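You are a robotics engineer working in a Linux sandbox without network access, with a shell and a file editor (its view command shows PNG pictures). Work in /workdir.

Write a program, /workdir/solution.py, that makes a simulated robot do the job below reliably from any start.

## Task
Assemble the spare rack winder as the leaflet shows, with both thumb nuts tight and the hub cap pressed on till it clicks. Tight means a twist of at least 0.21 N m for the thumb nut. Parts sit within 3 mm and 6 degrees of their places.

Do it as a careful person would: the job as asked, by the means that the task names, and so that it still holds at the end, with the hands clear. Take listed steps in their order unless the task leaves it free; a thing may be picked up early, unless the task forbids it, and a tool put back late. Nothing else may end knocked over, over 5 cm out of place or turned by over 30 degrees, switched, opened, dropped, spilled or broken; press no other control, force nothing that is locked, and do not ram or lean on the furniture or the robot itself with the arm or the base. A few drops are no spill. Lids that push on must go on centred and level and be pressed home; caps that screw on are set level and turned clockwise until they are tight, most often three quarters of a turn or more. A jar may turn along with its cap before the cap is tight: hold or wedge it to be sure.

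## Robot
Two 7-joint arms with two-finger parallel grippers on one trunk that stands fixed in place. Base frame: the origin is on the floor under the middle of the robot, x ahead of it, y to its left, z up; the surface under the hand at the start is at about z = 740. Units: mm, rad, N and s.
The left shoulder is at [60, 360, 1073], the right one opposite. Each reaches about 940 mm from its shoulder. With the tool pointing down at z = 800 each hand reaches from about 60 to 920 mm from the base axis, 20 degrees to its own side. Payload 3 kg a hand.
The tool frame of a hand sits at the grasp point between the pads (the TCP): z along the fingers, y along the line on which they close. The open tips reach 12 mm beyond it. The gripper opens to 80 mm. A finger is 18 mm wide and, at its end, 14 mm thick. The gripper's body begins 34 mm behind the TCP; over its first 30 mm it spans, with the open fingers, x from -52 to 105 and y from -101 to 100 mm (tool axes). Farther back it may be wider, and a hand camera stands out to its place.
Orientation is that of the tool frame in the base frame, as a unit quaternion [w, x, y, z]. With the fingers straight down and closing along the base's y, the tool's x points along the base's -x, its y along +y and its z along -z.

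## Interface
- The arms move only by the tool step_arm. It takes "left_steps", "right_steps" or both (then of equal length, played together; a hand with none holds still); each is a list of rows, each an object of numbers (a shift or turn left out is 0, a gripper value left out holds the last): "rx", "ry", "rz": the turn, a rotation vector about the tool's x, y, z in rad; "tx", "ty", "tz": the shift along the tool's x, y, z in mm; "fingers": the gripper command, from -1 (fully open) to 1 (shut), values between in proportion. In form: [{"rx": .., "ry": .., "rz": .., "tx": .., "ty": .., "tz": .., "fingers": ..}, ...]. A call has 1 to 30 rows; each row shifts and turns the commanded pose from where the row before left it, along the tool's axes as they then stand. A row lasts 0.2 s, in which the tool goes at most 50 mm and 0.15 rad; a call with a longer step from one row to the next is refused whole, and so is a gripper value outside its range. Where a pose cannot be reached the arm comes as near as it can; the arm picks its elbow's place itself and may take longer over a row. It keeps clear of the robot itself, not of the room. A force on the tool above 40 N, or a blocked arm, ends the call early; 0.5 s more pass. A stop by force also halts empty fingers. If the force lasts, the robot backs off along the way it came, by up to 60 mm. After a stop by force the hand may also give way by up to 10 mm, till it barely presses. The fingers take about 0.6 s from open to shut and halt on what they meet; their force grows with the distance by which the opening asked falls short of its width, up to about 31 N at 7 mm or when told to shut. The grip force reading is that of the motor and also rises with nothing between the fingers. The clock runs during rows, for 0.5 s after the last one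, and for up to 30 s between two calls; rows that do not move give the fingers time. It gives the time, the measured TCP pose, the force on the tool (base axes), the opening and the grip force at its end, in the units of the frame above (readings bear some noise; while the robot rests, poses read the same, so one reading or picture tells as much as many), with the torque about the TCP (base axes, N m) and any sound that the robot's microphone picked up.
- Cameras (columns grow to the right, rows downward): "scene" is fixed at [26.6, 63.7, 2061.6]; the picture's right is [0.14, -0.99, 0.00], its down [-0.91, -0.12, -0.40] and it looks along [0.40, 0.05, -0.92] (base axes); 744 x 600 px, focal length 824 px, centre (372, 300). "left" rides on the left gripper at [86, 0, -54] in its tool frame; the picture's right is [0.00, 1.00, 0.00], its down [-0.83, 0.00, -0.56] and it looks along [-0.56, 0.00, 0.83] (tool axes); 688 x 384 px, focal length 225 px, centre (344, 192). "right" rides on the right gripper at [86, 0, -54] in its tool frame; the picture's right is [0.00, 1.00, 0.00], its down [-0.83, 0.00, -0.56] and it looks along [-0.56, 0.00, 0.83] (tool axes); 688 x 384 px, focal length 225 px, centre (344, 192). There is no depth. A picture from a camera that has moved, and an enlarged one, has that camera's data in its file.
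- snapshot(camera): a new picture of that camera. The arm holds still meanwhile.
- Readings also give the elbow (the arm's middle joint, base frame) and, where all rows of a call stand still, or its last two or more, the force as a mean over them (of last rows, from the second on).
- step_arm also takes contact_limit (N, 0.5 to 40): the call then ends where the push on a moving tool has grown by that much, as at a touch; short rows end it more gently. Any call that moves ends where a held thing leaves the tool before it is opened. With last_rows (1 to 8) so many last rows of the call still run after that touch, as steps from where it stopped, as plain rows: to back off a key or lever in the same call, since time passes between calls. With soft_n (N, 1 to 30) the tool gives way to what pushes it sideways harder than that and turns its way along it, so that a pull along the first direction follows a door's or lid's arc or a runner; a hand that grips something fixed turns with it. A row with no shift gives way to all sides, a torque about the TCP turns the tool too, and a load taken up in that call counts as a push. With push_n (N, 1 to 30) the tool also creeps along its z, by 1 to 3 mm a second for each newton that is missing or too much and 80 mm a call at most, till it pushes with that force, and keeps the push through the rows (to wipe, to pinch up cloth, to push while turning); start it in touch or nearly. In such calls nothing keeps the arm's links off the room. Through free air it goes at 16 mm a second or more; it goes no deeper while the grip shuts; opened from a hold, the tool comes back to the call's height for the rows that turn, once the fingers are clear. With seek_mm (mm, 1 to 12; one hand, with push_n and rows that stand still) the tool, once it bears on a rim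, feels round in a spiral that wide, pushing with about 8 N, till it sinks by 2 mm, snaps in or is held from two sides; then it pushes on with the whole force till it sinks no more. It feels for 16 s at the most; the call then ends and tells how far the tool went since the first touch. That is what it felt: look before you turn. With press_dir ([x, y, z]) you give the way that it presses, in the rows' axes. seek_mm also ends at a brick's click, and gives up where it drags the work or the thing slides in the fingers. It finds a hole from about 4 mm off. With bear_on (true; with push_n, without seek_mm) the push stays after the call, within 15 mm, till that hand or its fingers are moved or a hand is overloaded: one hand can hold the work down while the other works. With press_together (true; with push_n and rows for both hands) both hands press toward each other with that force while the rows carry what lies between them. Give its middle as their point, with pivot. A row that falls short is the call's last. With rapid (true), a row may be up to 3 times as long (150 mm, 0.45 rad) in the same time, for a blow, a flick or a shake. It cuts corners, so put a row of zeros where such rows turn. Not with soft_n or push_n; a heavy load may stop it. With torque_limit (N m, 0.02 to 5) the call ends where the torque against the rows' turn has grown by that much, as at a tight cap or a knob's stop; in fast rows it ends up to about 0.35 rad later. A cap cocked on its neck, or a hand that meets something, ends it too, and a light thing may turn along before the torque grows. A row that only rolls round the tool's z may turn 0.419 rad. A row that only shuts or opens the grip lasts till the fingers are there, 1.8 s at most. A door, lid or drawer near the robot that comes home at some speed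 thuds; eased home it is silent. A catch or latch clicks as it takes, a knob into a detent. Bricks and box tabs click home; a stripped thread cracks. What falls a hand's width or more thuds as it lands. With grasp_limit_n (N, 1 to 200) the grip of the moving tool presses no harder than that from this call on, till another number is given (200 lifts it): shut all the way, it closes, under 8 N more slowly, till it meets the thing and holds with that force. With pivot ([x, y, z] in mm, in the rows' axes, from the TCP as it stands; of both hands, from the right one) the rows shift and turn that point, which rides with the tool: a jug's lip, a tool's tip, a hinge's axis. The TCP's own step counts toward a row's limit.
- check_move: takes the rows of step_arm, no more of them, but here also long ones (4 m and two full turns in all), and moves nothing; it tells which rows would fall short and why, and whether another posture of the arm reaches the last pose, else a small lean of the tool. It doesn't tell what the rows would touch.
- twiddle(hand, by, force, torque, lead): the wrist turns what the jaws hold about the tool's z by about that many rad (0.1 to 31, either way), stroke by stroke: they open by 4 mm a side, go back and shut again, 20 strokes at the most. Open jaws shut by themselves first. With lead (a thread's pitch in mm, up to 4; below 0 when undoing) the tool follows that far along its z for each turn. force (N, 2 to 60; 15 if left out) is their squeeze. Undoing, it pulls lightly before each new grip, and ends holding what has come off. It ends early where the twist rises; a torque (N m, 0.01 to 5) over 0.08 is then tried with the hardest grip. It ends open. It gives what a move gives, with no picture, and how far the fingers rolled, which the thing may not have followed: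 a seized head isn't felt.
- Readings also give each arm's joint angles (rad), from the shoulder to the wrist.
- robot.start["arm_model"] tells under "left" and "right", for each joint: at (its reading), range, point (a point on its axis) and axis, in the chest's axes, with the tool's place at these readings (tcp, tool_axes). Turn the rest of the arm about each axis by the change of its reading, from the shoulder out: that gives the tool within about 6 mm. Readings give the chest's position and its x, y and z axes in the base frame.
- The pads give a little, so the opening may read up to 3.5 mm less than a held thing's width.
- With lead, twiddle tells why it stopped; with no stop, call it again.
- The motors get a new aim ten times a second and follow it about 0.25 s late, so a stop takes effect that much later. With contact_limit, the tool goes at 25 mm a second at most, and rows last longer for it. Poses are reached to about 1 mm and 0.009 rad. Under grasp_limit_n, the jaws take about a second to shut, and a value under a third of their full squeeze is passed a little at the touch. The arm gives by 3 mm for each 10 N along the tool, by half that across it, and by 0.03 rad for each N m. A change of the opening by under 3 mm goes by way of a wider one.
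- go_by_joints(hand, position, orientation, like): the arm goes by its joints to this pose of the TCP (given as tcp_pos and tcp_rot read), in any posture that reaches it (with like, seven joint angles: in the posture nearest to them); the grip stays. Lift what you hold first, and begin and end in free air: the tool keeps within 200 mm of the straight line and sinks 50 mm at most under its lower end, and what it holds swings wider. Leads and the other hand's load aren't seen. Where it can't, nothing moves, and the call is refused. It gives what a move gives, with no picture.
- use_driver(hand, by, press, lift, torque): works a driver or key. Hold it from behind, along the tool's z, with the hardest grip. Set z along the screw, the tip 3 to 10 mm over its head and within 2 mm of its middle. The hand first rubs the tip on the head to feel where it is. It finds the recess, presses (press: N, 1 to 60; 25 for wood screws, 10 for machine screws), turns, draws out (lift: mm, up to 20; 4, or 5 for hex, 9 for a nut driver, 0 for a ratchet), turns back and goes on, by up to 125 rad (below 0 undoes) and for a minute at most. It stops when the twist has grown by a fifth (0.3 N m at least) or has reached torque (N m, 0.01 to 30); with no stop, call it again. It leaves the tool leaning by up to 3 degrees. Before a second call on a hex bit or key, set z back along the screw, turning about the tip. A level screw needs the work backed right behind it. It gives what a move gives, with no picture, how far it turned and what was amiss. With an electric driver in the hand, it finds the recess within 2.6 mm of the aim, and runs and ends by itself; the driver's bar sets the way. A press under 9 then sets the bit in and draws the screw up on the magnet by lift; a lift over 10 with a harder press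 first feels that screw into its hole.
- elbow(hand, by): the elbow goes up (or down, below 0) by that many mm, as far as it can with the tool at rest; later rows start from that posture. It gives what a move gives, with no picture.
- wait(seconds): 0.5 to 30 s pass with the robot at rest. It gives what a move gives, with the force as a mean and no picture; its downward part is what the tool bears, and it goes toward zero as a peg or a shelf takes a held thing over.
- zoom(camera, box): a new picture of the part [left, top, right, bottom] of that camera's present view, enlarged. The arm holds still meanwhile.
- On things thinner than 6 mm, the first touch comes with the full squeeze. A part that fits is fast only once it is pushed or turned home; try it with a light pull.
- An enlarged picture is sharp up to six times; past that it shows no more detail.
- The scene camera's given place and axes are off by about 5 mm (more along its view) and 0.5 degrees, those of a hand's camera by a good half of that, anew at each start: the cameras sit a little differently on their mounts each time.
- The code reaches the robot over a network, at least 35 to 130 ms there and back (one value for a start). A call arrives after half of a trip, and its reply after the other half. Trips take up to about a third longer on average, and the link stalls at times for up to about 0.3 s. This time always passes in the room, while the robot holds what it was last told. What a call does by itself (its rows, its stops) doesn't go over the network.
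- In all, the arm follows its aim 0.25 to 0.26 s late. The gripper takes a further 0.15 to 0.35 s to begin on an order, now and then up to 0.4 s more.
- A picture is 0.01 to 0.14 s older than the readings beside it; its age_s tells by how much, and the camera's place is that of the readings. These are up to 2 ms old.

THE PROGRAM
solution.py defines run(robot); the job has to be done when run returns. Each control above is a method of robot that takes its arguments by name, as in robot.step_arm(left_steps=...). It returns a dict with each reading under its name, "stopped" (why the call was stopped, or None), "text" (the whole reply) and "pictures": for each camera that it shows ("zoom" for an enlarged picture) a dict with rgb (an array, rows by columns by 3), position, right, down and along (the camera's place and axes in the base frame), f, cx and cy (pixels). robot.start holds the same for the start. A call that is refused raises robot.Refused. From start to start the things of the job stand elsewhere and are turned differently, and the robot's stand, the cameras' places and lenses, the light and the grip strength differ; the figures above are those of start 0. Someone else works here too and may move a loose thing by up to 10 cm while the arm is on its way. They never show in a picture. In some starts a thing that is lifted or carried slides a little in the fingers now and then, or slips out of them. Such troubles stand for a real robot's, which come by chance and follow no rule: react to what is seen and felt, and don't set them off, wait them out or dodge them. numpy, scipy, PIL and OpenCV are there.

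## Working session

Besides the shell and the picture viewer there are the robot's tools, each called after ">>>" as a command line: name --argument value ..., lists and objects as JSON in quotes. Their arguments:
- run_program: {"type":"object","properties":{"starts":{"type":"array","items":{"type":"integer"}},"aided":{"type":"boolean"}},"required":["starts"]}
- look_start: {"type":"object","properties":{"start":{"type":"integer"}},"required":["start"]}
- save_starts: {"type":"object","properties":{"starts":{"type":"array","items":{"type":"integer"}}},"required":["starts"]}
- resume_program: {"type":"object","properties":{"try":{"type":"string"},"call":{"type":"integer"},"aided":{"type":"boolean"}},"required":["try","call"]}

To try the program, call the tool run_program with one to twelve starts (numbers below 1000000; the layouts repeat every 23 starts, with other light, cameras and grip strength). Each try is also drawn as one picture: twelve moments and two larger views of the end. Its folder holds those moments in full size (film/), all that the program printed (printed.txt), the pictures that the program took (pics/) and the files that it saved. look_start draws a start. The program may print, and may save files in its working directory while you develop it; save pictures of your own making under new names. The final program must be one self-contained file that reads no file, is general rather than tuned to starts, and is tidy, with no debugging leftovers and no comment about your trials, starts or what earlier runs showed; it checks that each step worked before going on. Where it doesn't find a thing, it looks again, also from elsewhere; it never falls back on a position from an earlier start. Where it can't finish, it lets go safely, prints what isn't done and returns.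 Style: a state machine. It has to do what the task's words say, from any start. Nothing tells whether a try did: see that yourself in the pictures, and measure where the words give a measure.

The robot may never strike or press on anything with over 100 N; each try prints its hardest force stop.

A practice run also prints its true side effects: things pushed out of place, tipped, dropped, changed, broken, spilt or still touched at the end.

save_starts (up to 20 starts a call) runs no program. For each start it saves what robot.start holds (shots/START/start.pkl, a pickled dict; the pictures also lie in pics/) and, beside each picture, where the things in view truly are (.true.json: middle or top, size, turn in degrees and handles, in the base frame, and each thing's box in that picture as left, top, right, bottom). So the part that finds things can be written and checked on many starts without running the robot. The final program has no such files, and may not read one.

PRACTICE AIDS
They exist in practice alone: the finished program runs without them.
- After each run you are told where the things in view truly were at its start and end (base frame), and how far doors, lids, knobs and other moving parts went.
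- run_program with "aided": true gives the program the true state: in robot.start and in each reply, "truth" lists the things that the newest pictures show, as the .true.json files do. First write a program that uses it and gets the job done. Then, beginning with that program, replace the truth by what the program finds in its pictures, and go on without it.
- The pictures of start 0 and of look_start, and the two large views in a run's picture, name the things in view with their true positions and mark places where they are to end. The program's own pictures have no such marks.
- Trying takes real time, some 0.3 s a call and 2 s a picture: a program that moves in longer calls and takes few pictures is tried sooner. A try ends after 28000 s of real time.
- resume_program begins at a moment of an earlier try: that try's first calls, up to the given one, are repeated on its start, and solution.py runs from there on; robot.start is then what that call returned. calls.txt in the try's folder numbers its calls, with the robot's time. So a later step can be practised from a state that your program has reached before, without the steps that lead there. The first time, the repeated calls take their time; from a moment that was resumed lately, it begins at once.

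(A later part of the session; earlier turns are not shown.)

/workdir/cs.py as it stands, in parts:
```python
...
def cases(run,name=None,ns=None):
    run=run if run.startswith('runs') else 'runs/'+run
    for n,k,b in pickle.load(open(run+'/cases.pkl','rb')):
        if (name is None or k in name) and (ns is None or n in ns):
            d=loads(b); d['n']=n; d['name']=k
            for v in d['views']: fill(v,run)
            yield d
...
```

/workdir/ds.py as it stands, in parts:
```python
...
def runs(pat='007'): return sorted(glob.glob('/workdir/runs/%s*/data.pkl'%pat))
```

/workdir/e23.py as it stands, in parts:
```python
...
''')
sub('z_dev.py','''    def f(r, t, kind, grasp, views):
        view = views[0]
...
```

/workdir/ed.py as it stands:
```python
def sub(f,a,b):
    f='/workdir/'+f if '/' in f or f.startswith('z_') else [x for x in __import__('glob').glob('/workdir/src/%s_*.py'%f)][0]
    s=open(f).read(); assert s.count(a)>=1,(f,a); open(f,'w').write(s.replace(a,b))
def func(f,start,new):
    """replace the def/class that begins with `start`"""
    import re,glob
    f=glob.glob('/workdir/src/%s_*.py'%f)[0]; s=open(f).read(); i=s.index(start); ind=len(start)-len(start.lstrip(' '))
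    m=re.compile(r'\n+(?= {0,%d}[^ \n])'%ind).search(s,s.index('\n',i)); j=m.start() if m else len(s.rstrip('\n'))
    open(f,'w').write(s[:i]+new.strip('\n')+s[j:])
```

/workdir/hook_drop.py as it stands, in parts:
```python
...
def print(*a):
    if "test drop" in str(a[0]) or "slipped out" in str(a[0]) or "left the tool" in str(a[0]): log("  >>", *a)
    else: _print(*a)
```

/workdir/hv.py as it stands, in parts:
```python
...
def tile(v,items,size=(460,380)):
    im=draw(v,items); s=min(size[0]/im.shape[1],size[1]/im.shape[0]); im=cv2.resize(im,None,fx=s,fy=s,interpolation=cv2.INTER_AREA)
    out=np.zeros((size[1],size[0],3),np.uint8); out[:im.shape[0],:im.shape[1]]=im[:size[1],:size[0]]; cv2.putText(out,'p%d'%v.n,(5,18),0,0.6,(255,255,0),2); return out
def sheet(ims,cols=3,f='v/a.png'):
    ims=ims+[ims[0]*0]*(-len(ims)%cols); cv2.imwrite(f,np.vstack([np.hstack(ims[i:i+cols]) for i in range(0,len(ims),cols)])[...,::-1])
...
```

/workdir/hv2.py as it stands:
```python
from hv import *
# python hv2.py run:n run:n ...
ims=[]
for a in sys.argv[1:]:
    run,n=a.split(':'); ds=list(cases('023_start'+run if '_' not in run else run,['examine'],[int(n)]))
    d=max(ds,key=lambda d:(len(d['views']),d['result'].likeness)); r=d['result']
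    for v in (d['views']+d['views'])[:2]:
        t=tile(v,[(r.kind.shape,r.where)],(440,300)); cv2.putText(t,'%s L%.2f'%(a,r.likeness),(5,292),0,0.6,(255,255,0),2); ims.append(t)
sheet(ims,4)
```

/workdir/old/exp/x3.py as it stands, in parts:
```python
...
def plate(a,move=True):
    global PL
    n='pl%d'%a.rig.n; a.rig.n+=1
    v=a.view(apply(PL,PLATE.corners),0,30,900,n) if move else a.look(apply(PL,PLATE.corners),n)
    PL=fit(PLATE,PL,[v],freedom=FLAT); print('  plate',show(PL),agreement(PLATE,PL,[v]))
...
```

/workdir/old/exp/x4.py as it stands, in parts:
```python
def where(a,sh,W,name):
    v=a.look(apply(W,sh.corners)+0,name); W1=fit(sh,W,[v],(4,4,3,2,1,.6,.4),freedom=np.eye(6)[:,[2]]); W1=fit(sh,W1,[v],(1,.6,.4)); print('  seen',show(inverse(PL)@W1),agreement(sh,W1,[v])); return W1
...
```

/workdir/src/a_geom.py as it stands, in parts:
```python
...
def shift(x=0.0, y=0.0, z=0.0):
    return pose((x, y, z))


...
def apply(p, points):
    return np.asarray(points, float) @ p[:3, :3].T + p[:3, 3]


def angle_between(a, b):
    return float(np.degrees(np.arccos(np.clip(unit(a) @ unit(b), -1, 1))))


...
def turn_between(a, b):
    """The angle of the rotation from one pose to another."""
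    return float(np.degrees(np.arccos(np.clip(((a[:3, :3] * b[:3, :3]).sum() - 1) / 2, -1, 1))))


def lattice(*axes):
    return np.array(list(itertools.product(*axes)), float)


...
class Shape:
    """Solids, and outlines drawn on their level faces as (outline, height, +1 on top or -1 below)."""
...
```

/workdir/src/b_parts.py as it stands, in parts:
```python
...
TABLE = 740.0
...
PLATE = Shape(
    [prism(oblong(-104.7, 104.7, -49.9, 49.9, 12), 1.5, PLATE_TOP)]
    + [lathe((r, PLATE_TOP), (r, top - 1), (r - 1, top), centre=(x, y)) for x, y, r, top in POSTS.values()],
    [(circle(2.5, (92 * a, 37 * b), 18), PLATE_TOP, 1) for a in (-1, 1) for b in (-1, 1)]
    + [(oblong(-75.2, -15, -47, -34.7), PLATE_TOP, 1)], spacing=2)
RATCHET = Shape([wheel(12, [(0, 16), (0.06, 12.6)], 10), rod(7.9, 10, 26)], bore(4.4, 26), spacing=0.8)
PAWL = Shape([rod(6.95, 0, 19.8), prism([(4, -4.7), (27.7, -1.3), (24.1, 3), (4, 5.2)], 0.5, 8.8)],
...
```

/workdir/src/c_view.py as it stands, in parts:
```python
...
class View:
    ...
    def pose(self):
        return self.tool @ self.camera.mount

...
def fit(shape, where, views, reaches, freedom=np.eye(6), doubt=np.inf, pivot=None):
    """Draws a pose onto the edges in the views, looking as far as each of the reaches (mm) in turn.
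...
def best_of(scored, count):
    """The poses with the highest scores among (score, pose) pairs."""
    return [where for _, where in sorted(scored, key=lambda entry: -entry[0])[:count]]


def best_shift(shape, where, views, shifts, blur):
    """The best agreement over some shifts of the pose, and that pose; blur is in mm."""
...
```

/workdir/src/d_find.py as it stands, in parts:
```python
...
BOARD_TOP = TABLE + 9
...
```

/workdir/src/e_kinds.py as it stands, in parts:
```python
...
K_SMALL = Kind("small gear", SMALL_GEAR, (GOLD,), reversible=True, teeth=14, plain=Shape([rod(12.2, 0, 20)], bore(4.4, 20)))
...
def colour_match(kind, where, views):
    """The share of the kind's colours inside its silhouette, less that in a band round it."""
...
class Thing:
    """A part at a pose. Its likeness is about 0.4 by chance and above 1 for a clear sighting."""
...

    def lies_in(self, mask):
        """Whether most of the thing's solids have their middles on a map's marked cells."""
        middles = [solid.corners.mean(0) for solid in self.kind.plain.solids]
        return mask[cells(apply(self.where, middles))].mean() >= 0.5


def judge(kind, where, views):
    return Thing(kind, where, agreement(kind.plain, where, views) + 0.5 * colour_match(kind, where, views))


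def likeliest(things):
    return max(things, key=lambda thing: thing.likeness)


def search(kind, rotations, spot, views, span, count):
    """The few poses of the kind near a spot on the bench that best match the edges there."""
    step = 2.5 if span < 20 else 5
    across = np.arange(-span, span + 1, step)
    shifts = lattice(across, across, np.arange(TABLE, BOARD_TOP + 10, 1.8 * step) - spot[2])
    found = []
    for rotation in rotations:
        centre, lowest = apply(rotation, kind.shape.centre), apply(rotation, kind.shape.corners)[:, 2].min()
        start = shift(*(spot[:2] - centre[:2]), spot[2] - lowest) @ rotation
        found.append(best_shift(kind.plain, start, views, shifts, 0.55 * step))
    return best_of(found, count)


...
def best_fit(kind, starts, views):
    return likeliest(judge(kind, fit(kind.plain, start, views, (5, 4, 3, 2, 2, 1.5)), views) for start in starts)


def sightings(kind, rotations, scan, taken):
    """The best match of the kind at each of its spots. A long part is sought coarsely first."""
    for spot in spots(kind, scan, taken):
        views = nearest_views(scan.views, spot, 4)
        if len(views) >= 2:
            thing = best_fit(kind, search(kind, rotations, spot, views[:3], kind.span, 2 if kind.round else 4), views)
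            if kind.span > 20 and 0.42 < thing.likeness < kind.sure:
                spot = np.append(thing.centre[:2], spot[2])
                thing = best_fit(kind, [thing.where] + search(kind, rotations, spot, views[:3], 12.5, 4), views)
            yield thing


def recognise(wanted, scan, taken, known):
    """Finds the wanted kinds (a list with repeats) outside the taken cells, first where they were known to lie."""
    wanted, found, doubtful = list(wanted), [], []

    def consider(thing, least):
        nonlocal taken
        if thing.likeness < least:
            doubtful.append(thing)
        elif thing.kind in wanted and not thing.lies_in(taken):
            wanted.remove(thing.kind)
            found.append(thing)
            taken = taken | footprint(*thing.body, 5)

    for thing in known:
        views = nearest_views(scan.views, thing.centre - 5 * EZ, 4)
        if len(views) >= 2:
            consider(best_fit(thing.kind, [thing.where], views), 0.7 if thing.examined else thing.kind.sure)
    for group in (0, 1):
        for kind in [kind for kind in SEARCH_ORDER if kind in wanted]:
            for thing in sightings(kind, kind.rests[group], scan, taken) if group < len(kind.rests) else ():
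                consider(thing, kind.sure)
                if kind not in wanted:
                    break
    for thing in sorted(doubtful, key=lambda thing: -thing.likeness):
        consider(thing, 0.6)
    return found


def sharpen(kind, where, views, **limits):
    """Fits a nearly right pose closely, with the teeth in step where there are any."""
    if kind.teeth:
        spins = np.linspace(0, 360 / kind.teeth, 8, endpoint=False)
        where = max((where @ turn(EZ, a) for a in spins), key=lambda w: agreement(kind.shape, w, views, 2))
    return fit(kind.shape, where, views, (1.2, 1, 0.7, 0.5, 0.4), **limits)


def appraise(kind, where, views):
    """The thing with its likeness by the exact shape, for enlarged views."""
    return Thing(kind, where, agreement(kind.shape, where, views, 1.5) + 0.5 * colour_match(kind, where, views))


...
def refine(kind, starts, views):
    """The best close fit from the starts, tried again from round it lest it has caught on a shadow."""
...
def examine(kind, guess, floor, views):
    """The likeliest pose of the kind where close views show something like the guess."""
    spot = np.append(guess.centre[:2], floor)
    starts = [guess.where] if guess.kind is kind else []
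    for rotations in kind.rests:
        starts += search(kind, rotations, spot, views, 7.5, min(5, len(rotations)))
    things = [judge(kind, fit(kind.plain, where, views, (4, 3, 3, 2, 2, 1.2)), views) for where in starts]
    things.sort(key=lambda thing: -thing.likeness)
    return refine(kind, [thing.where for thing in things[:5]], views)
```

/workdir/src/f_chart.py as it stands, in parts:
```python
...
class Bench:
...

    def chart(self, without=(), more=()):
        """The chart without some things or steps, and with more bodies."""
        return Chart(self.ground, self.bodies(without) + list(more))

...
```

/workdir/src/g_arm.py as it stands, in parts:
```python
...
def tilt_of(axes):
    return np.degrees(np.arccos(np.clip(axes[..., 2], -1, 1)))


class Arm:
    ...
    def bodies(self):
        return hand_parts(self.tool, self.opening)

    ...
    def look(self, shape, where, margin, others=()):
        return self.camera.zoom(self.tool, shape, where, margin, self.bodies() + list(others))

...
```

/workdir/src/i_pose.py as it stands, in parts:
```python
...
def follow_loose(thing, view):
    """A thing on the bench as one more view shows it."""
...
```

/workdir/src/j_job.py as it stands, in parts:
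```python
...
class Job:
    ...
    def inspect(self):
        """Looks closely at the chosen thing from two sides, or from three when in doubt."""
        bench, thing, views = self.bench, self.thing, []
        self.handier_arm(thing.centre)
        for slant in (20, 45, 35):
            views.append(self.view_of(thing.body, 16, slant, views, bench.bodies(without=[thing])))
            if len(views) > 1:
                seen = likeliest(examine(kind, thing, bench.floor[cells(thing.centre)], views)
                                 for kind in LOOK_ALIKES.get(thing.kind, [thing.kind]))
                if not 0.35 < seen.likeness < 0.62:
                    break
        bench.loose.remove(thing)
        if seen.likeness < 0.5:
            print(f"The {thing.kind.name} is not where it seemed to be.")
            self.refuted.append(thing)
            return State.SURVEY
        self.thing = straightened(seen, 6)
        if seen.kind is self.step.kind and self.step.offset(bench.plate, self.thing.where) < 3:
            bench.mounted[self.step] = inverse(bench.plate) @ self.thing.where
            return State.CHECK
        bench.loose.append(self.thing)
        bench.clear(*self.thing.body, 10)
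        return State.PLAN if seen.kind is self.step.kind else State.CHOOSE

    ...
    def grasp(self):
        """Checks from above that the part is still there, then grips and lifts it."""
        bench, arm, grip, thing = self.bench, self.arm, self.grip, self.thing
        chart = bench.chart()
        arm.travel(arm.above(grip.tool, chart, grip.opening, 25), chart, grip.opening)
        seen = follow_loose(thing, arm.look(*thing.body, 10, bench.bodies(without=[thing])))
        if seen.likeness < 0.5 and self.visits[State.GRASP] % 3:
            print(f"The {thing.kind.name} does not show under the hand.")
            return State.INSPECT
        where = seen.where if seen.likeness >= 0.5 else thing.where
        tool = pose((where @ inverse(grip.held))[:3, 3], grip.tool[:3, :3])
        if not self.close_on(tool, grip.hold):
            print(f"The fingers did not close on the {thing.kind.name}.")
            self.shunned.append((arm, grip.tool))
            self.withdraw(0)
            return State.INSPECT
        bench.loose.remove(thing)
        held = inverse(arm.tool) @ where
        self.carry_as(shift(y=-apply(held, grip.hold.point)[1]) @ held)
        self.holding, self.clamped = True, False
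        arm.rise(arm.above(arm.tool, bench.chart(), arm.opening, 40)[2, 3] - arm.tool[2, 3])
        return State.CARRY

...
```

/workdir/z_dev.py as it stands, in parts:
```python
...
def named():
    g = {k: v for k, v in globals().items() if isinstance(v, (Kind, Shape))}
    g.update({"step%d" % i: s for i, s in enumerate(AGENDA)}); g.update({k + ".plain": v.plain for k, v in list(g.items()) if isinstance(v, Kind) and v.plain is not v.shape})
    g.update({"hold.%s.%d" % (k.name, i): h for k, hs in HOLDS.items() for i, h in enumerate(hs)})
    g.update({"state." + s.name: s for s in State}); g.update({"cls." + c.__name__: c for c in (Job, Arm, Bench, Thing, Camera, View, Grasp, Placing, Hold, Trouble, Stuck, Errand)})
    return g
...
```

```bash
cd /workdir && export OMP_NUM_THREADS=1 && python -c "
from ed import *
sub('e','.mean() >= 0.5','.mean() > 0.5')" && cat hv.py s2.py && cat > t.py <<'EOF'
from cs import *
for r in sorted(glob.glob('runs/02[23]_*')):
    for d in cases(r,['loose']):
        if d['result'].likeness<0.6:
            t=time.time(); n=follow_loose(d['thing'],d['views'][0])
            print(r,d['n'],d['thing'].kind.name,'tilt %.0f'%tilt_of(d['thing'].where[:3,2]),'%.2f -> %.2f'%(d['result'].likeness,n.likeness),'%.1fs'%(time.time()-t))
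EOF
python t.py
```

```text
"""python hv.py run kind n1 n2 ... : draws the cases"""
from cs import *
def tile(v,items,size=(460,380)):
    im=draw(v,items); s=min(size[0]/im.shape[1],size[1]/im.shape[0]); im=cv2.resize(im,None,fx=s,fy=s,interpolation=cv2.INTER_AREA)
    out=np.zeros((size[1],size[0],3),np.uint8); out[:im.shape[0],:im.shape[1]]=im[:size[1],:size[0]]; cv2.putText(out,'p%d'%v.n,(5,18),0,0.6,(255,255,0),2); return out
def sheet(ims,cols=3,f='v/a.png'):
    ims=ims+[ims[0]*0]*(-len(ims)%cols); cv2.imwrite(f,np.vstack([np.hstack(ims[i:i+cols]) for i in range(0,len(ims),cols)])[...,::-1])
if __name__=='__main__':
    ims=[]; seen=set()
    for d in list(cases(sys.argv[1],sys.argv[2].split(','),[int(a) for a in sys.argv[3:]]))[::-1]:
        r=d['result']; it=[(PLATE,r[0])] if d['name']=='plate' else [t.body for t in r] if d['name']=='survey' else [(r.kind.shape,r.where)]
        for v in d['views'][::-1]:
            if v.n not in seen: seen.add(v.n); ims.append(tile(v,it))
    sheet(ims[::-1],4 if len(ims)>6 else 3)
from cs import *
ALL=[s.kind for s in set(AGENDA)]
def line(F,t,wanted=ALL):
    miss=list(wanted); [miss.remove(f.kind) for f in F]
    return '%.0fs '%t+', '.join('%s %s t%.0f %.2f'%(f.kind.name.split()[-1],f.centre[:2].round().astype(int),tilt_of(f.where[:3,2]),f.likeness) for f in F if f.likeness<1.0 or 12<tilt_of(f.where[:3,2]))+' MISS %s'%[k.name for k in miss]
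if __name__=='__main__':
  for r in sys.argv[1:]:
    for d in itertools.islice(cases(r,['survey']),3):
        t=time.time(); S=Scan(d['views']); job,_=ck(r,d['n']); b=job.bench
        taken=S.furniture & ~footprint(PLATE,b.plate,10)|out_of_reach()
        for shape,where in b.winder(): taken|=footprint(shape,where,4)
        print(r,d['n'],line(recognise(d['wanted'],S,taken),time.time()-t,d['wanted']),flush=True)
runs/022_start115 7 ratchet wheel tilt 0 0.01 -> 0.01 0.5s
runs/022_start116 35 ratchet wheel tilt 113 0.29 -> 0.61 0.3s
runs/022_start116 38 ratchet wheel tilt 113 0.26 -> 0.57 0.3s
runs/022_start116 41 ratchet wheel tilt 114 0.29 -> 0.59 0.3s
runs/022_start116 92 large gear tilt 0 0.58 -> 0.90 0.4s
runs/022_start120 7 ratchet wheel tilt 0 0.01 -> 0.01 0.5s
runs/022_start120 53 large gear tilt 10 0.57 -> 0.98 0.6s
runs/022_start128 17 pawl tilt 0 -0.00 -> -0.00 0.2s
runs/022_start128 76 large gear tilt 9 0.60 -> 0.98 0.5s
runs/022_start130 58 large gear tilt 0 0.59 -> 0.95 0.6s
runs/022_start130 67 large gear tilt 0 0.59 -> 0.92 0.4s
runs/022_start130 122 thumb nut tilt 0 0.08 -> 0.08 0.1s
runs/022_start132 47 large gear tilt 0 0.58 -> 0.95 0.5s
runs/022_start133 47 large gear tilt 0 0.59 -> 0.95 0.7s
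runs/022_start133 65 small gear tilt 0 0.59 -> 1.02 0.5s
runs/022_start134 17 pawl tilt 0 -0.01 -> -0.01 0.3s
runs/022_start134 59 large gear tilt 0 0.59 -> 0.94 0.4s
runs/022_start135 47 large gear tilt 0 0.56 -> 0.92 0.3s
runs/022_start136 52 large gear tilt 0 0.55 -> 0.93 0.3s
runs/023_start0 165 thumb nut tilt 0 -0.01 -> -0.01 0.2s
runs/023_start1 45 wire drum tilt 0 -0.07 -> -0.07 0.1s
runs/023_start1 73 small gear tilt 0 0.58 -> 1.07 0.3s
runs/023_start1 138 cover plate tilt 0 0.45 -> 0.45 0.2s
runs/023_start1 141 cover plate tilt 0 0.57 -> 0.57 0.3s
runs/023_start11 55 large gear tilt 0 0.60 -> 1.00 0.3s
runs/023_start14 102 large gear tilt 0 0.59 -> 0.94 0.3s
runs/023_start17 79 large gear tilt 0 0.56 -> 0.95 0.4s
runs/023_start20 55 large gear tilt 0 0.59 -> 0.93 0.6s
runs/023_start20 65 small gear tilt 0 0.54 -> 0.99 0.4s
runs/023_start3 64 crank handle tilt 91 0.53 -> 0.53 0.2s
runs/023_start3 71 large gear tilt 0 0.58 -> 0.96 0.3s
runs/023_start3 79 large gear tilt 0 0.50 -> 0.87 0.3s
runs/023_start3 82 large gear tilt 180 0.54 -> 0.74 0.3s
runs/023_start3 85 large gear tilt 180 0.41 -> 0.99 0.3s
runs/023_start3 88 large gear tilt 180 0.31 -> 1.12 0.3s
runs/023_start3 91 large gear tilt 180 0.54 -> 0.81 0.4s
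runs/023_start3 94 large gear tilt 180 0.34 -> 1.01 0.3s
runs/023_start3 97 large gear tilt 180 0.32 -> 1.01 0.3s
runs/023_start3 100 large gear tilt 180 0.29 -> 1.02 0.3s
runs/023_start3 106 large gear tilt 180 0.58 -> 0.94 0.4s
runs/023_start3 109 large gear tilt 180 0.30 -> 1.08 0.4s
runs/023_start3 112 large gear tilt 180 0.27 -> 1.06 0.6s
runs/023_start3 115 large gear tilt 180 0.35 -> 0.97 0.6s
runs/023_start3 118 large gear tilt 180 0.57 -> 0.96 0.5s
runs/023_start3 127 large gear tilt 180 0.33 -> 1.05 0.5s
runs/023_start3 130 large gear tilt 180 0.34 -> 1.07 0.4s
runs/023_start3 133 large gear tilt 180 0.29 -> 1.09 0.4s
runs/023_start3 136 large gear tilt 180 0.52 -> 0.98 0.4s
runs/023_start3 142 large gear tilt 180 0.41 -> 0.73 0.4s
runs/023_start3 145 large gear tilt 180 0.49 -> 0.69 0.4s
runs/023_start3 148 large gear tilt 180 0.35 -> 0.95 0.4s
runs/023_start5 48 large gear tilt 10 0.59 -> 0.92 0.3s
runs/023_start5 58 small gear tilt 0 0.52 -> 1.11 0.4s
runs/023_start9 7 ratchet wheel tilt 0 0.00 -> 0.00 0.4s
runs/023_start9 84 large gear tilt 0 0.56 -> 0.98 0.3s
runs/023_start9 92 large gear tilt 0 0.58 -> 0.95 0.3s
```

```bash
cd /workdir && export OMP_NUM_THREADS=1 && grep -h "examine.*small gear" runs/02[0-3]_*/log.txt | awk '{print}' | grep -v "t\[" | head -40; python hv2.py 5:65 5:80 17:110 17:118
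```

```text
    examine p286 small gear [509.4  77.6 750.5] t87 y137.6 off 4.8 L0.44 3.6s
    examine p427 small gear [ 433.8 -241.5  751.5] t94 y99.3 off 3.6 L0.46 3.2s
    examine p200 small gear [ 524.2 -153.1  747.6] t28 y-174.2 off 8.7 L0.48 4.2s
    examine p204 small gear [721.6 145.9 750.7] t101 y-37.2 off 3.0 L0.44 3.5s
    examine p322 small gear [719.9 147.4 751.6] t89 y-62.7 off 5.8 L0.44 3.3s
    examine p436 small gear [ 509.5 -155.   755.1] t87 y81.6 off 6.4 L0.43 3.0s
    examine p398 small gear [589.5 -80.3 752.2] t101 y-65.1 off 3.8 L0.44 3.2s
    examine p532 small gear [ 725.4 -226.4  755.1] t96 y56.1 off 4.6 L0.44 3.3s
    examine p318 small gear [479.8  61.7 750.9] t88 y-149.6 off 5.1 L0.48 2.5s
    examine p446 small gear [520.5 -35.6 751.6] t87 y48.6 off 5.5 L0.44 3.0s
    examine p311 small gear [ 660.  -218.1  763.1] t86 y86.8 off 7.7 L0.43 3.0s
    examine p425 small gear [ 619.2 -296.8  750.5] t88 y-6.3 off 2.8 L0.53 3.3s
    examine p204 small gear [525.4 307.1 745.6] t30 y-178.2 off 1.9 L0.98 4.2s
    examine p214 small gear [525.6 307.  745.8] t30 y-179.0 off 0.3 L1.04 4.1s
    examine p226 small gear [526.  307.  745.3] t30 y-149.8 off 0.7 L1.10 3.8s
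    examine p352 small gear [ 580.7 -129.6  750.1] t87 y81.1 off 4.7 L0.47 2.7s
    examine p461 small gear [ 882.5 -281.9  752.9] t97 y-104.8 off 4.4 L0.48 3.3s
    examine p406 small gear [824.1 -22.1 750.9] t27 y35.4 off 4.0 L0.53 3.2s
    examine p419 small gear [823.8 -22.9 751.2] t31 y57.9 off 3.1 L0.52 3.2s
    examine p525 small gear [616.2 -74.2 751.4] t88 y146.7 off 4.0 L0.45 3.1s
    examine p324 small gear [589.1 -80.3 752.4] t101 y-67.1 off 4.3 L0.43 3.1s
    examine p286 small gear [536.4 -24.6 759.1] t94 y49.2 off 3.0 L0.49 3.0s
    examine p409 small gear [ 452.3 -178.   754.2] t98 y-137.5 off 5.7 L0.43 3.0s
    examine p451 small gear [ 442.6 -182.7  750.4] t89 y141.9 off 4.2 L0.49 2.5s
    examine p458 small gear [ 454.4 -173.   750.6] t58 y91.3 off 12.3 L0.01 2.2s
    examine p487 small gear [ 441.8 -252.4  750.9] t90 y-119.1 off 3.2 L0.51 2.9s
    examine p333 small gear [738.   38.4 752.1] t96 y-77.7 off 5.3 L0.44 2.8s
    examine p340 small gear [724.1  36.8 756.4] t28 y-48.3 off 20.8 L0.01 2.4s
    examine p369 small gear [719.7 -36.  748.2] t80 y134.0 off 3.1 L0.48 3.2s
    examine p479 small gear [ 827.  -281.5  751.7] t90 y-29.0 off 4.6 L0.43 2.5s
    examine p205 small gear [525.4 306.6 744.8] t30 y-178.6 off 1.4 L1.07 3.6s
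    examine p323 small gear [734.6 114.2 751.3] t93 y-54.0 off 4.3 L0.44 2.8s
    examine p428 small gear [722.1  42.4 750.8] t82 y80.0 off 5.7 L0.45 3.0s
    examine p299 small gear [ 496.3 -101.2  750.2] t86 y137.0 off 3.4 L0.49 3.1s
    examine p407 small gear [ 456.6 -445.7  745.6] t24 y131.5 off 7.5 L0.52 3.1s
    examine p301 small gear [515.3  73.9 750.2] t92 y-171.8 off 3.8 L0.49 3.3s
    examine p317 small gear [ 572.  -215.9  760. ] t82 y61.0 off 5.5 L0.42 3.2s
    examine p360 small gear [617.7 -85.6 760.8] t97 y34.9 off 3.9 L0.44 3.2s
    examine p403 small gear [527.6  84.6 749.4] t83 y-34.2 off 6.6 L0.56 2.9s
    examine p411 small gear [541.3  79.4 756.6] t92 y-85.5 off 10.4 L0.51 3.1s
```

View /workdir/v/a.png

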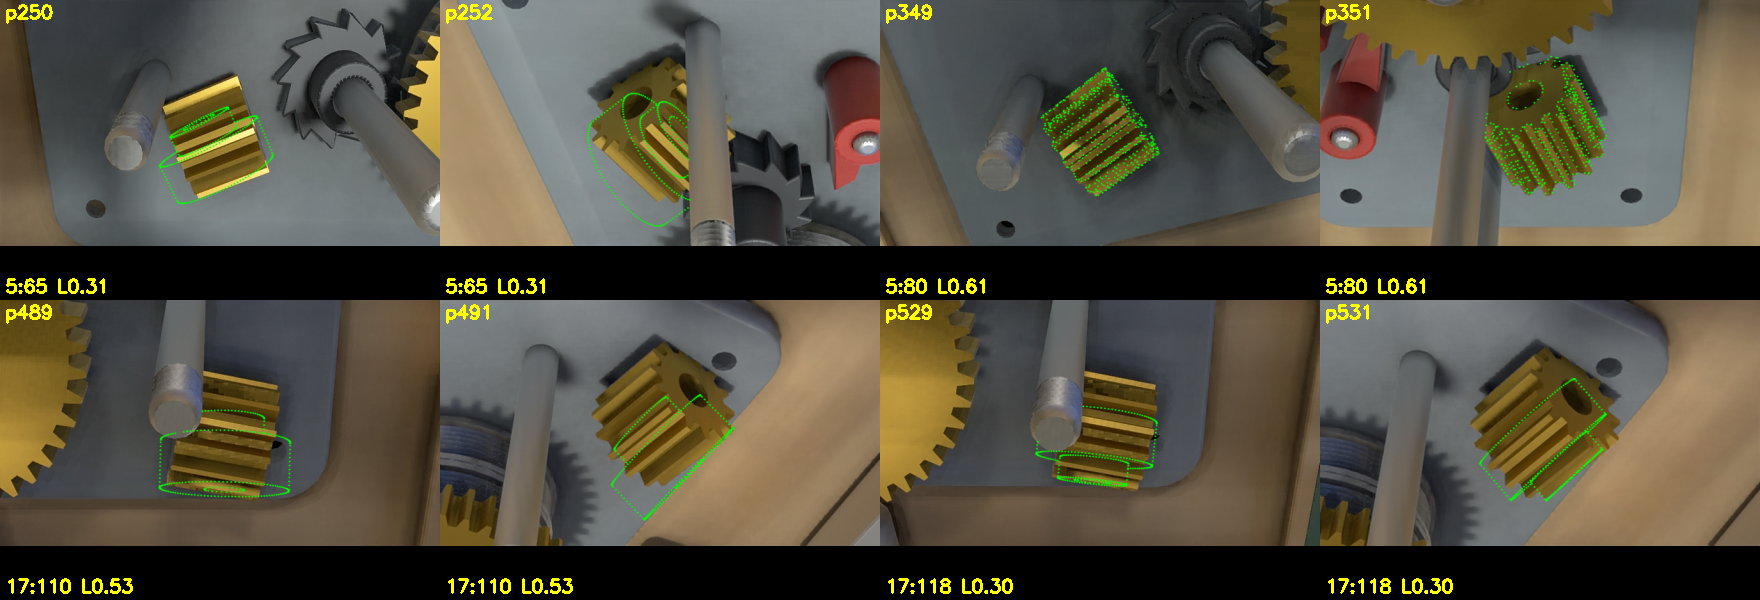

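```bash
cd /workdir && export OMP_NUM_THREADS=1 && cat > t.py <<'EOF'
from hv import *
def search2(shape, rotations, spot, views, span, count):
    step = 2.5 if span < 20 else 5
    across = np.arange(-span, span + 1, step)
    shifts = lattice(across, across, np.arange(TABLE, BOARD_TOP + 10, 1.8 * step) - spot[2])
    found = []
    for rotation in rotations:
        centre, lowest = apply(rotation, shape.centre), apply(rotation, shape.corners)[:, 2].min()
        start = shift(*(spot[:2] - centre[:2]), spot[2] - lowest) @ rotation
        found.append(best_shift(shape, start, views, shifts, 0.55 * step))
    return best_of(found, count)
ims=[]
for a in ['5:65','5:80','17:110','17:118']:
    run,n=a.split(':'); ds=list(cases('023_start'+run,['examine'],[int(n)]))
    d=[d for d in ds if d['kind'] is K_SMALL][-1]; views=d['views']; kind=K_SMALL
    print(a,len(views),d['guess'].kind.name,d['guess'].centre,'%.2f'%d['result'].likeness)
    spot=np.append(d['guess'].centre[:2],d['floor'])
    for span in (7.5,12.5):
      for shape in (kind.plain,kind.shape):
        t=time.time()
        st=search2(shape,kind.rests[1],spot,views,span,6)
        th=[judge(kind, fit(kind.plain, w, views, (4, 3, 3, 2, 2, 1.2)), views) for w in st]
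        t2=[appraise(kind,sharpen(kind,x.where,views),views) for x in th]
        print('  ',span,shape is kind.shape,' | '.join('%.2f %.2f c%.2f t%.0f'%(x.likeness,y.likeness,colour_match(kind,y.where,views),tilt_of(y.where[:3,2])) for x,y in zip(th,t2)),'%.1fs'%(time.time()-t))
    b=likeliest(t2); print(b.centre)
    ims+=[tile(v,[(kind.shape,b.where)],(440,300)) for v in views[:2]]
sheet(ims,4)
EOF
python t.py
```

```text
5:65 3 small gear [632.25  14.92 755.72] -0.05
   7.5 False 0.17 -0.13 c0.00 t89 | 0.17 -0.13 c0.00 t91 | 0.21 -0.05 c0.00 t51 | 0.19 -0.06 c0.00 t58 | 0.17 -0.10 c0.00 t92 | 0.20 -0.08 c0.00 t52 5.0s
   7.5 True 0.44 0.63 c0.00 t90 | 0.44 0.64 c0.00 t90 | 0.16 0.35 c0.00 t57 | 0.13 0.36 c0.00 t89 | 0.13 0.36 c0.00 t90 | 0.10 0.26 c0.00 t53 4.1s
   12.5 False 0.17 -0.13 c0.00 t89 | 0.17 -0.13 c0.00 t91 | 0.21 -0.05 c0.00 t51 | 0.19 -0.06 c0.00 t58 | 0.17 -0.10 c0.00 t92 | 0.20 -0.08 c0.00 t52 5.0s
   12.5 True 0.44 0.63 c0.00 t90 | 0.44 0.64 c0.00 t90 | 0.16 0.35 c0.00 t57 | 0.13 0.36 c0.00 t89 | 0.13 0.36 c0.00 t90 | 0.10 0.26 c0.00 t53 4.7s
[631.8   14.47 758.3 ]
5:80 3 small gear [632.19  14.38 757.9 ] 0.61
   7.5 False 0.27 -0.13 c0.00 t89 | 0.27 -0.11 c0.00 t91 | 0.23 -0.10 c0.00 t56 | 0.18 -0.06 c0.00 t28 | 0.16 -0.08 c0.00 t51 | 0.19 -0.03 c0.00 t25 5.1s
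   7.5 True 0.50 0.60 c0.00 t91 | 0.50 0.60 c0.00 t89 | 0.20 0.38 c0.00 t71 | 0.17 0.35 c0.00 t88 | 0.17 0.35 c0.00 t92 | 0.09 0.24 c0.00 t61 4.3s
   12.5 False 0.27 -0.13 c0.00 t89 | 0.27 -0.11 c0.00 t91 | 0.23 -0.10 c0.00 t56 | 0.18 -0.06 c0.00 t28 | 0.16 -0.08 c0.00 t51 | 0.19 -0.03 c0.00 t25 4.5s
   12.5 True 0.50 0.60 c0.00 t91 | 0.50 0.60 c0.00 t89 | 0.20 0.38 c0.00 t71 | 0.17 0.35 c0.00 t88 | 0.17 0.35 c0.00 t92 | 0.09 0.24 c0.00 t61 4.9s
[631.94  14.4  758.57]
17:110 3 small gear [746.22  99.84 759.97] -0.10
   7.5 False 0.23 -0.10 c-0.00 t55 | 0.18 -0.11 c-0.01 t93 | 0.18 -0.11 c-0.01 t88 | 0.24 -0.03 c0.08 t25 | 0.19 -0.08 c0.03 t86 | 0.35 0.03 c0.24 t58 5.0s
   7.5 True 0.51 0.85 c0.64 t89 | 0.51 0.71 c0.49 t91 | 0.35 0.54 c0.48 t84 | 0.18 0.33 c-0.01 t59 | 0.24 0.44 c0.17 t91 | 0.14 0.28 c-0.01 t55 3.9s
   12.5 False 0.23 -0.10 c-0.00 t55 | 0.18 -0.11 c-0.01 t93 | 0.18 -0.11 c-0.01 t88 | 0.24 -0.03 c0.08 t25 | 0.19 -0.08 c0.03 t86 | 0.35 0.03 c0.24 t58 4.4s
   12.5 True 0.51 0.85 c0.64 t89 | 0.51 0.71 c0.49 t91 | 0.35 0.54 c0.48 t84 | 0.18 0.33 c-0.01 t59 | 0.24 0.44 c0.17 t91 | 0.14 0.28 c-0.01 t55 4.3s
[746.18  99.78 759.1 ]
17:118 3 small gear [746.34  98.55 757.25] 0.29
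   7.5 False 0.24 -0.10 c-0.01 t52 | 0.20 -0.08 c0.06 t90 | 0.20 -0.08 c0.06 t90 | 0.19 -0.04 c0.03 t23 | 0.17 -0.07 c0.04 t89 | 0.51 0.24 c0.62 t57 4.9s
   7.5 True 0.49 0.76 c0.50 t86 | 0.25 0.46 c0.17 t95 | 0.26 0.47 c0.28 t90 | 0.18 0.33 c-0.01 t59 | 0.26 0.48 c0.29 t90 | 0.14 0.27 c-0.01 t56 4.3s
   12.5 False 0.24 -0.10 c-0.01 t52 | 0.20 -0.08 c0.06 t90 | 0.20 -0.08 c0.06 t90 | 0.19 -0.04 c0.03 t23 | 0.17 -0.07 c0.04 t89 | 0.51 0.24 c0.62 t57 4.3s
   12.5 True 0.49 0.76 c0.50 t86 | 0.25 0.46 c0.17 t95 | 0.26 0.47 c0.28 t90 | 0.18 0.33 c-0.01 t59 | 0.26 0.48 c0.29 t90 | 0.14 0.27 c-0.01 t56 4.1s
[746.69 100.14 758.4 ]
```

```bash
cd /workdir && export OMP_NUM_THREADS=1 && cat > e.py <<'EOF'
from ed import *
func('e','def search(','''
def search(shape, rotations, spot, views, span, count):
    """The few poses of a shape near a spot on the bench that best match the edges there."""
    step = 2.5 if span < 20 else 5
    across = np.arange(-span, span + 1, step)
    shifts = lattice(across, across, np.arange(TABLE, BOARD_TOP + 10, 1.8 * step) - spot[2])
    found = []
    for rotation in rotations:
        centre, lowest = apply(rotation, shape.centre), apply(rotation, shape.corners)[:, 2].min()
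        start = shift(*(spot[:2] - centre[:2]), spot[2] - lowest) @ rotation
        found.append(best_shift(shape, start, views, shifts, 0.55 * step))
    return best_of(found, count)
''')
sub('e','''            thing = best_fit(kind, search(kind, rotations, spot, views[:3], kind.span, 2 if kind.round else 4), views)
''','''            starts = search(kind.plain, rotations, spot, views[:3], kind.span, 2 if kind.round else 4)
            thing = best_fit(kind, starts, views)
''')
sub('e','[thing.where] + search(kind, rotations,','[thing.where] + search(kind.plain, rotations,')
sub('e','''    for rotations in kind.rests:
        starts += search(kind, rotations, spot, views, 7.5, min(5, len(rotations)))
''','''    for rotations in kind.rests:
        starts += search(kind.plain, rotations, spot, views, 7.5, 5)
        starts += search(kind.shape, rotations, spot, views, 7.5, 3) if kind.teeth else []
''')
sub('e','''            consider(best_fit(thing.kind, [thing.where], views), 0.7 if thing.examined else thing.kind.sure)
''','''            seen = best_fit(thing.kind, [thing.where], views)
            if thing.examined and np.linalg.norm(seen.centre - thing.centre) < 3:
                consider(Thing(thing.kind, thing.where, seen.likeness, examined=True), 0.65)
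            else:
                consider(seen, thing.kind.sure)
''')
sub('b','''RATCHET = Shape(''','''POST_SHAPES = [Shape([post], spacing=50) for post in PLATE.solids[1:]]
RATCHET = Shape(''')
sub('f','''    def chart(self,''','''    def screens(self, thing):
        """The bodies that may hide a loose thing: all others but the flat of the wall plate."""
        return [(post, self.plate) for post in POST_SHAPES] + self.bodies(without=[thing])[1:]

    def chart(self,''')
sub('j','views, bench.bodies(without=[thing])))','views, bench.screens(thing)))')
sub('j','arm.look(*thing.body, 10, bench.bodies(without=[thing]))','arm.look(*thing.body, 10, bench.screens(thing))')
sub('z_dev.py','''    g.update({"hold.''','''    g.update({"post%d" % i: s for i, s in enumerate(POST_SHAPES)})
    g.update({"hold.''')
EOF
python e.py; cat > x1.py <<'EOF'
"""re-run examine cases: python x1.py filter runs..."""
from hv import *
def unplate(v):
    out=[]
    for s,w in v.blockers:
        out+=[(p,w) for p in POST_SHAPES[:]] if s is PLATE else [(s,w)]
    v.blockers=out; v.cache={}
if __name__=='__main__':
  for r in sys.argv[2:]:
    for d in cases(r,['examine']):
        o=d['result']; k=d['kind']; onplate=any(s is PLATE for v in d['views'] for s,w in v.blockers)
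        if not eval(sys.argv[1]): continue
        for v in d['views']: unplate(v)
        t=time.time(); n=examine(k,d['guess'],d['floor'],d['views'])
        print(r[5:],d['n'],len(d['views']),k.name,'(guess %s)'%d['guess'].kind.name,'P'*onplate,'L %.2f -> %.2f tilt %.0f -> %.0f moved %.1f  %.1fs'%(o.likeness,n.likeness,tilt_of(o.where[:3,2]),tilt_of(n.where[:3,2]),np.linalg.norm(o.centre-n.centre),time.time()-t),flush=True)
EOF
(python x1.py "onplate" runs/023_start{0,1,10,11,14,16} > /tmp/o1.txt &  python x1.py "onplate" runs/023_start{17,20,3,5,8,9} > /tmp/o2.txt; wait); cat /tmp/o1.txt /tmp/o2.txt | cut -c1-130
```

```text
023_start0 141 2 thumb nut (guess thumb nut) P L 1.08 -> 1.06 tilt 1 -> 1 moved 0.1  3.5s
023_start0 141 2 small gear (guess thumb nut) P L 0.50 -> 0.51 tilt 78 -> 80 moved 2.8  7.5s
023_start0 185 2 thumb nut (guess thumb nut) P L 1.07 -> 1.03 tilt 1 -> 1 moved 0.0  3.4s
023_start0 185 2 small gear (guess thumb nut) P L 0.50 -> 0.47 tilt 32 -> 31 moved 0.5  7.5s
023_start1 49 2 wire drum (guess wire drum) P L 1.11 -> 1.11 tilt 0 -> 0 moved 0.0  3.8s
023_start1 112 2 cover plate (guess cover plate) P L 1.06 -> 0.98 tilt 10 -> 10 moved 0.0  5.6s
023_start1 115 2 cover plate (guess cover plate) P L 0.75 -> 0.80 tilt 6 -> 6 moved 0.0  6.6s
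023_start1 118 2 cover plate (guess cover plate) P L 0.90 -> 0.84 tilt 1 -> 1 moved 0.0  5.9s
023_start1 121 2 cover plate (guess cover plate) P L 1.04 -> 1.01 tilt 7 -> 7 moved 0.0  5.9s
023_start1 124 2 cover plate (guess cover plate) P L 0.85 -> 0.81 tilt 6 -> 6 moved 0.0  6.6s
023_start1 127 2 cover plate (guess cover plate) P L 0.66 -> 0.73 tilt 7 -> 7 moved 0.0  5.6s
023_start1 130 2 cover plate (guess cover plate) P L 0.03 -> 0.01 tilt 9 -> 9 moved 0.5  6.3s
023_start1 133 2 cover plate (guess cover plate) P L 0.89 -> 0.87 tilt 2 -> 2 moved 1.3  3.9s
023_start1 136 2 cover plate (guess cover plate) P L 0.54 -> 0.53 tilt 1 -> 1 moved 0.0  5.5s
023_start1 136 3 cover plate (guess cover plate) P L 0.63 -> 0.56 tilt 4 -> 4 moved 8.9  9.6s
023_start1 139 2 cover plate (guess cover plate) P L 1.01 -> 0.97 tilt 4 -> 4 moved 0.0  5.0s
023_start1 218 2 crank handle (guess crank handle) P L 0.94 -> 0.89 tilt 73 -> 73 moved 0.0  7.9s
023_start1 241 2 crank handle (guess crank handle) P L 0.92 -> 0.86 tilt 75 -> 75 moved 0.0  6.9s
023_start10 29 2 pawl (guess pawl) P L 1.15 -> 1.28 tilt 92 -> 92 moved 0.1  6.4s
023_start10 108 2 spacer sleeve (guess spacer sleeve) P L 1.12 -> 1.05 tilt 102 -> 102 moved 0.0  4.4s
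023_start10 209 2 crank handle (guess crank handle) P L 0.67 -> 0.55 tilt 91 -> 91 moved 0.6  8.2s
023_start10 212 2 crank handle (guess crank handle) P L 0.34 -> 0.17 tilt 98 -> 98 moved 1.7  8.6s
023_start11 124 2 thumb nut (guess thumb nut) P L 1.12 -> 1.07 tilt 179 -> 179 moved 0.0  3.7s
023_start11 124 2 small gear (guess thumb nut) P L 0.53 -> 0.47 tilt 24 -> 20 moved 2.6  6.6s
023_start11 188 2 crank handle (guess crank handle) P L 0.30 -> 0.40 tilt 21 -> 102 moved 18.1  7.4s
023_start11 193 2 crank handle (guess crank handle) P L 0.53 -> 0.48 tilt 20 -> 20 moved 0.6  9.4s
023_start11 193 3 crank handle (guess crank handle) P L 0.53 -> 0.48 tilt 20 -> 20 moved 0.6  15.1s
023_start11 198 2 crank handle (guess crank handle) P L 0.36 -> 0.47 tilt 7 -> 16 moved 29.9  10.7s
023_start11 198 3 crank handle (guess crank handle) P L 0.28 -> 0.47 tilt 94 -> 16 moved 18.7  16.3s
023_start14 65 2 wire drum (guess wire drum) P L 0.93 -> 0.97 tilt 0 -> 0 moved 0.0  7.1s
023_start16 24 2 pawl (guess pawl) P L 1.25 -> 1.28 tilt 180 -> 180 moved 0.0  4.0s
023_start16 131 2 cover plate (guess cover plate) P L 1.08 -> 0.95 tilt 11 -> 11 moved 0.0  6.0s
023_start16 134 2 cover plate (guess cover plate) P L 0.66 -> 0.51 tilt 12 -> 12 moved 0.5  5.6s
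023_start16 137 2 cover plate (guess cover plate) P L 0.97 -> 0.86 tilt 16 -> 16 moved 0.0  4.7s
023_start16 146 2 cover plate (guess cover plate) P L 1.14 -> 1.06 tilt 1 -> 1 moved 0.0  4.0s
023_start16 154 2 cover plate (guess cover plate) P L 1.06 -> 1.02 tilt 0 -> 0 moved 0.0  4.5s
023_start16 159 2 cover plate (guess cover plate) P L 1.06 -> 1.03 tilt 0 -> 0 moved 0.0  4.5s
023_start16 164 2 cover plate (guess cover plate) P L 1.04 -> 1.02 tilt 0 -> 0 moved 0.0  5.1s
023_start16 169 2 cover plate (guess cover plate) P L 1.05 -> 1.02 tilt 1 -> 1 moved 0.0  4.3s
023_start16 174 2 cover plate (guess cover plate) P L 1.05 -> 1.02 tilt 0 -> 0 moved 0.0  5.9s
023_start16 179 2 cover plate (guess cover plate) P L 1.07 -> 1.03 tilt 0 -> 0 moved 0.0  6.2s
023_start16 184 2 cover plate (guess cover plate) P L 1.07 -> 1.04 tilt 0 -> 0 moved 0.0  5.5s
023_start16 189 2 cover plate (guess cover plate) P L 1.06 -> 1.03 tilt 0 -> 0 moved 0.0  5.4s
023_start16 194 2 cover plate (guess cover plate) P L 1.06 -> 1.02 tilt 0 -> 0 moved 0.0  4.9s
023_start16 199 2 cover plate (guess cover plate) P L 1.09 -> 1.05 tilt 0 -> 0 moved 0.0  4.5s
023_start16 204 2 cover plate (guess cover plate) P L 1.08 -> 1.04 tilt 0 -> 0 moved 0.0  4.9s
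023_start16 209 2 cover plate (guess cover plate) P L 1.05 -> 1.02 tilt 0 -> 0 moved 0.0  4.5s
023_start17 95 2 small gear (guess small gear) P L -0.04 -> 0.80 tilt 90 -> 71 moved 12.1  7.3s
023_start17 95 2 thumb nut (guess small gear) P L 0.31 -> 0.61 tilt 64 -> 7 moved 12.9  4.1s
023_start17 110 2 small gear (guess small gear) P L 0.15 -> 1.05 tilt 58 -> 90 moved 2.3  8.2s
023_start17 110 2 thumb nut (guess small gear) P L 0.52 -> 0.72 tilt 55 -> 87 moved 7.8  4.6s
023_start17 110 3 small gear (guess small gear) P L -0.10 -> 1.03 tilt 94 -> 90 moved 6.9  13.9s
023_start17 110 3 thumb nut (guess small gear) P L 0.53 -> 0.65 tilt 56 -> 121 moved 7.0  7.3s
023_start17 118 2 small gear (guess small gear) P L 0.25 -> 1.09 tilt 56 -> 90 moved 2.4  6.6s
023_start17 118 2 thumb nut (guess small gear) P L 0.61 -> 0.75 tilt 58 -> 84 moved 8.9  4.0s
023_start17 118 3 small gear (guess small gear) P L 0.29 -> 1.05 tilt 55 -> 90 moved 3.4  13.3s
023_start17 118 3 thumb nut (guess small gear) P L 0.30 -> 0.68 tilt 124 -> 58 moved 9.1  5.8s
023_start20 43 2 wire drum (guess wire drum) P L 1.16 -> 1.11 tilt 16 -> 16 moved 0.0  4.1s
023_start20 100 2 spacer sleeve (guess spacer sleeve) P L 1.14 -> 0.91 tilt 1 -> 1 moved 0.0  2.6s
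023_start20 199 2 crank handle (guess crank handle) P L 0.79 -> 0.78 tilt 88 -> 88 moved 0.0  6.6s
023_start20 212 2 crank handle (guess crank handle) P L 0.71 -> 0.71 tilt 90 -> 90 moved 0.0  6.4s
023_start20 316 2 hub cap (guess hub cap) P L 1.25 -> 1.23 tilt 2 -> 1 moved 0.1  3.2s
023_start20 321 2 hub cap (guess hub cap) P L 1.19 -> 1.20 tilt 1 -> 1 moved 0.0  3.0s
023_start3 51 2 wire drum (guess wire drum) P L 1.21 -> 1.12 tilt 13 -> 13 moved 0.0  4.1s
023_start3 62 2 crank handle (guess crank handle) P L 0.88 -> 0.87 tilt 91 -> 91 moved 0.0  8.9s
023_start3 77 2 large gear (guess large gear) P L 0.85 -> 0.85 tilt 1 -> 1 moved 0.1  9.4s
023_start3 104 2 large gear (guess large gear) P L 0.90 -> 0.91 tilt 180 -> 180 moved 0.0  8.3s
023_start3 110 2 large gear (guess large gear) P L 0.93 -> 0.84 tilt 179 -> 179 moved 0.9  8.1s
023_start3 113 2 large gear (guess large gear) P L 0.93 -> 0.92 tilt 179 -> 179 moved 0.2  8.0s
023_start3 116 2 large gear (guess large gear) P L 0.83 -> 0.86 tilt 179 -> 179 moved 0.0  8.9s
023_start3 122 2 large gear (guess large gear) P L 0.85 -> 0.57 tilt 179 -> 1 moved 13.1  10.3s
023_start3 125 2 large gear (guess large gear) P L 0.92 -> 0.93 tilt 179 -> 179 moved 0.5  11.5s
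023_start3 128 2 large gear (guess large gear) P L 0.92 -> 0.92 tilt 180 -> 180 moved 0.0  9.3s
023_start3 131 2 large gear (guess large gear) P L 0.94 -> 0.94 tilt 180 -> 180 moved 0.0  8.4s
023_start3 134 2 large gear (guess large gear) P L 0.96 -> 0.95 tilt 180 -> 180 moved 0.0  9.4s
023_start3 137 2 large gear (guess large gear) P L 0.92 -> 0.91 tilt 179 -> 179 moved 0.0  12.2s
023_start5 65 2 small gear (guess small gear) P L -0.03 -> 1.11 tilt 54 -> 90 moved 13.3  6.8s
023_start5 65 2 thumb nut (guess small gear) P L 0.35 -> 0.64 tilt 78 -> 81 moved 3.3  3.6s
023_start5 65 3 small gear (guess small gear) P L -0.05 -> 1.11 tilt 58 -> 90 moved 3.8  13.6s
023_start5 65 3 thumb nut (guess small gear) P L 0.31 -> 0.64 tilt 83 -> 86 moved 11.8  5.6s
023_start5 80 2 small gear (guess small gear) P L 0.59 -> 1.04 tilt 90 -> 90 moved 0.0  7.6s
023_start5 80 2 thumb nut (guess small gear) P L 0.33 -> 0.67 tilt 92 -> 96 moved 8.7  4.1s
023_start5 80 3 small gear (guess small gear) P L 0.61 -> 1.07 tilt 90 -> 89 moved 0.1  11.2s
023_start5 80 3 thumb nut (guess small gear) P L 0.30 -> 0.63 tilt 119 -> 91 moved 6.2  5.4s
023_start5 83 2 small gear (guess small gear) P L -0.11 -> 1.09 tilt 54 -> 90 moved 1.1  7.3s
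023_start5 83 2 thumb nut (guess small gear) P L 0.40 -> 0.68 tilt 120 -> 93 moved 14.4  4.3s
023_start5 83 3 small gear (guess small gear) P L -0.10 -> 0.30 tilt 52 -> 62 moved 1.0  10.9s
023_start5 83 3 thumb nut (guess small gear) P L 0.29 -> 0.63 tilt 121 -> 5 moved 2.9  5.2s
023_start9 32 2 pawl (guess pawl) P L 0.63 -> 1.04 tilt 136 -> 135 moved 1.8  4.7s
```

```bash
cd /workdir && export OMP_NUM_THREADS=1 && cat > e.py <<'EOF'
from ed import *
sub('e','''    things = [judge(kind, fit(kind.plain, where, views, (4, 3, 3, 2, 2, 1.2)), views) for where in starts]
    things.sort(key=lambda thing: -thing.likeness)
    return refine(kind, [thing.where for thing in things[:5]], views)
''','''    things = [judge(kind, fit(kind.plain, where, views, (4, 3, 3, 2, 2, 1.2)), views) for where in starts]
    unlike = []
    for thing in sorted(things, key=lambda thing: -thing.likeness):
        if not any(thing.matches(other) for other in unlike):
            unlike.append(thing)
    return refine(kind, [thing.where for thing in unlike[:8 if kind.teeth else 5]], views)
''')
sub('e','''    def lies_in(''','''    def matches(self, other):
        """Whether two sightings of a kind are of much the same pose."""
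        turned = angle_between(self.where[:3, 2], other.where[:3, 2])
        if self.kind.reversible:
            turned = min(turned, 180 - turned)
        if not self.kind.round:
            turned = turn_between(self.where, other.where)
        return turned < 4 and np.linalg.norm(self.centre - other.centre) < 1.5

    def lies_in(''')
EOF
python e.py; (python x1.py "d['n'] in (122,110,104) and k is K_LARGE" runs/023_start3 > /tmp/o1.txt &  python x1.py "d['n'] in (83,95) and k is K_SMALL" runs/023_start{5,17} > /tmp/o2.txt; wait); cat /tmp/o1.txt /tmp/o2.txt | cut -c1-130; python hv2.py 10:209 10:212 17:95 20:199 20:212 1:218
```

```text
023_start3 104 2 large gear (guess large gear) P L 0.90 -> 0.91 tilt 180 -> 180 moved 0.0  9.2s
023_start3 110 2 large gear (guess large gear) P L 0.93 -> 0.84 tilt 179 -> 179 moved 0.9  9.0s
023_start3 122 2 large gear (guess large gear) P L 0.85 -> 0.57 tilt 179 -> 1 moved 13.1  10.1s
023_start5 83 2 small gear (guess small gear) P L -0.11 -> 1.09 tilt 54 -> 90 moved 1.1  10.3s
023_start5 83 3 small gear (guess small gear) P L -0.10 -> 0.89 tilt 52 -> 89 moved 1.6  13.9s
023_start17 95 2 small gear (guess small gear) P L -0.04 -> 0.80 tilt 90 -> 71 moved 12.1  7.7s
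```

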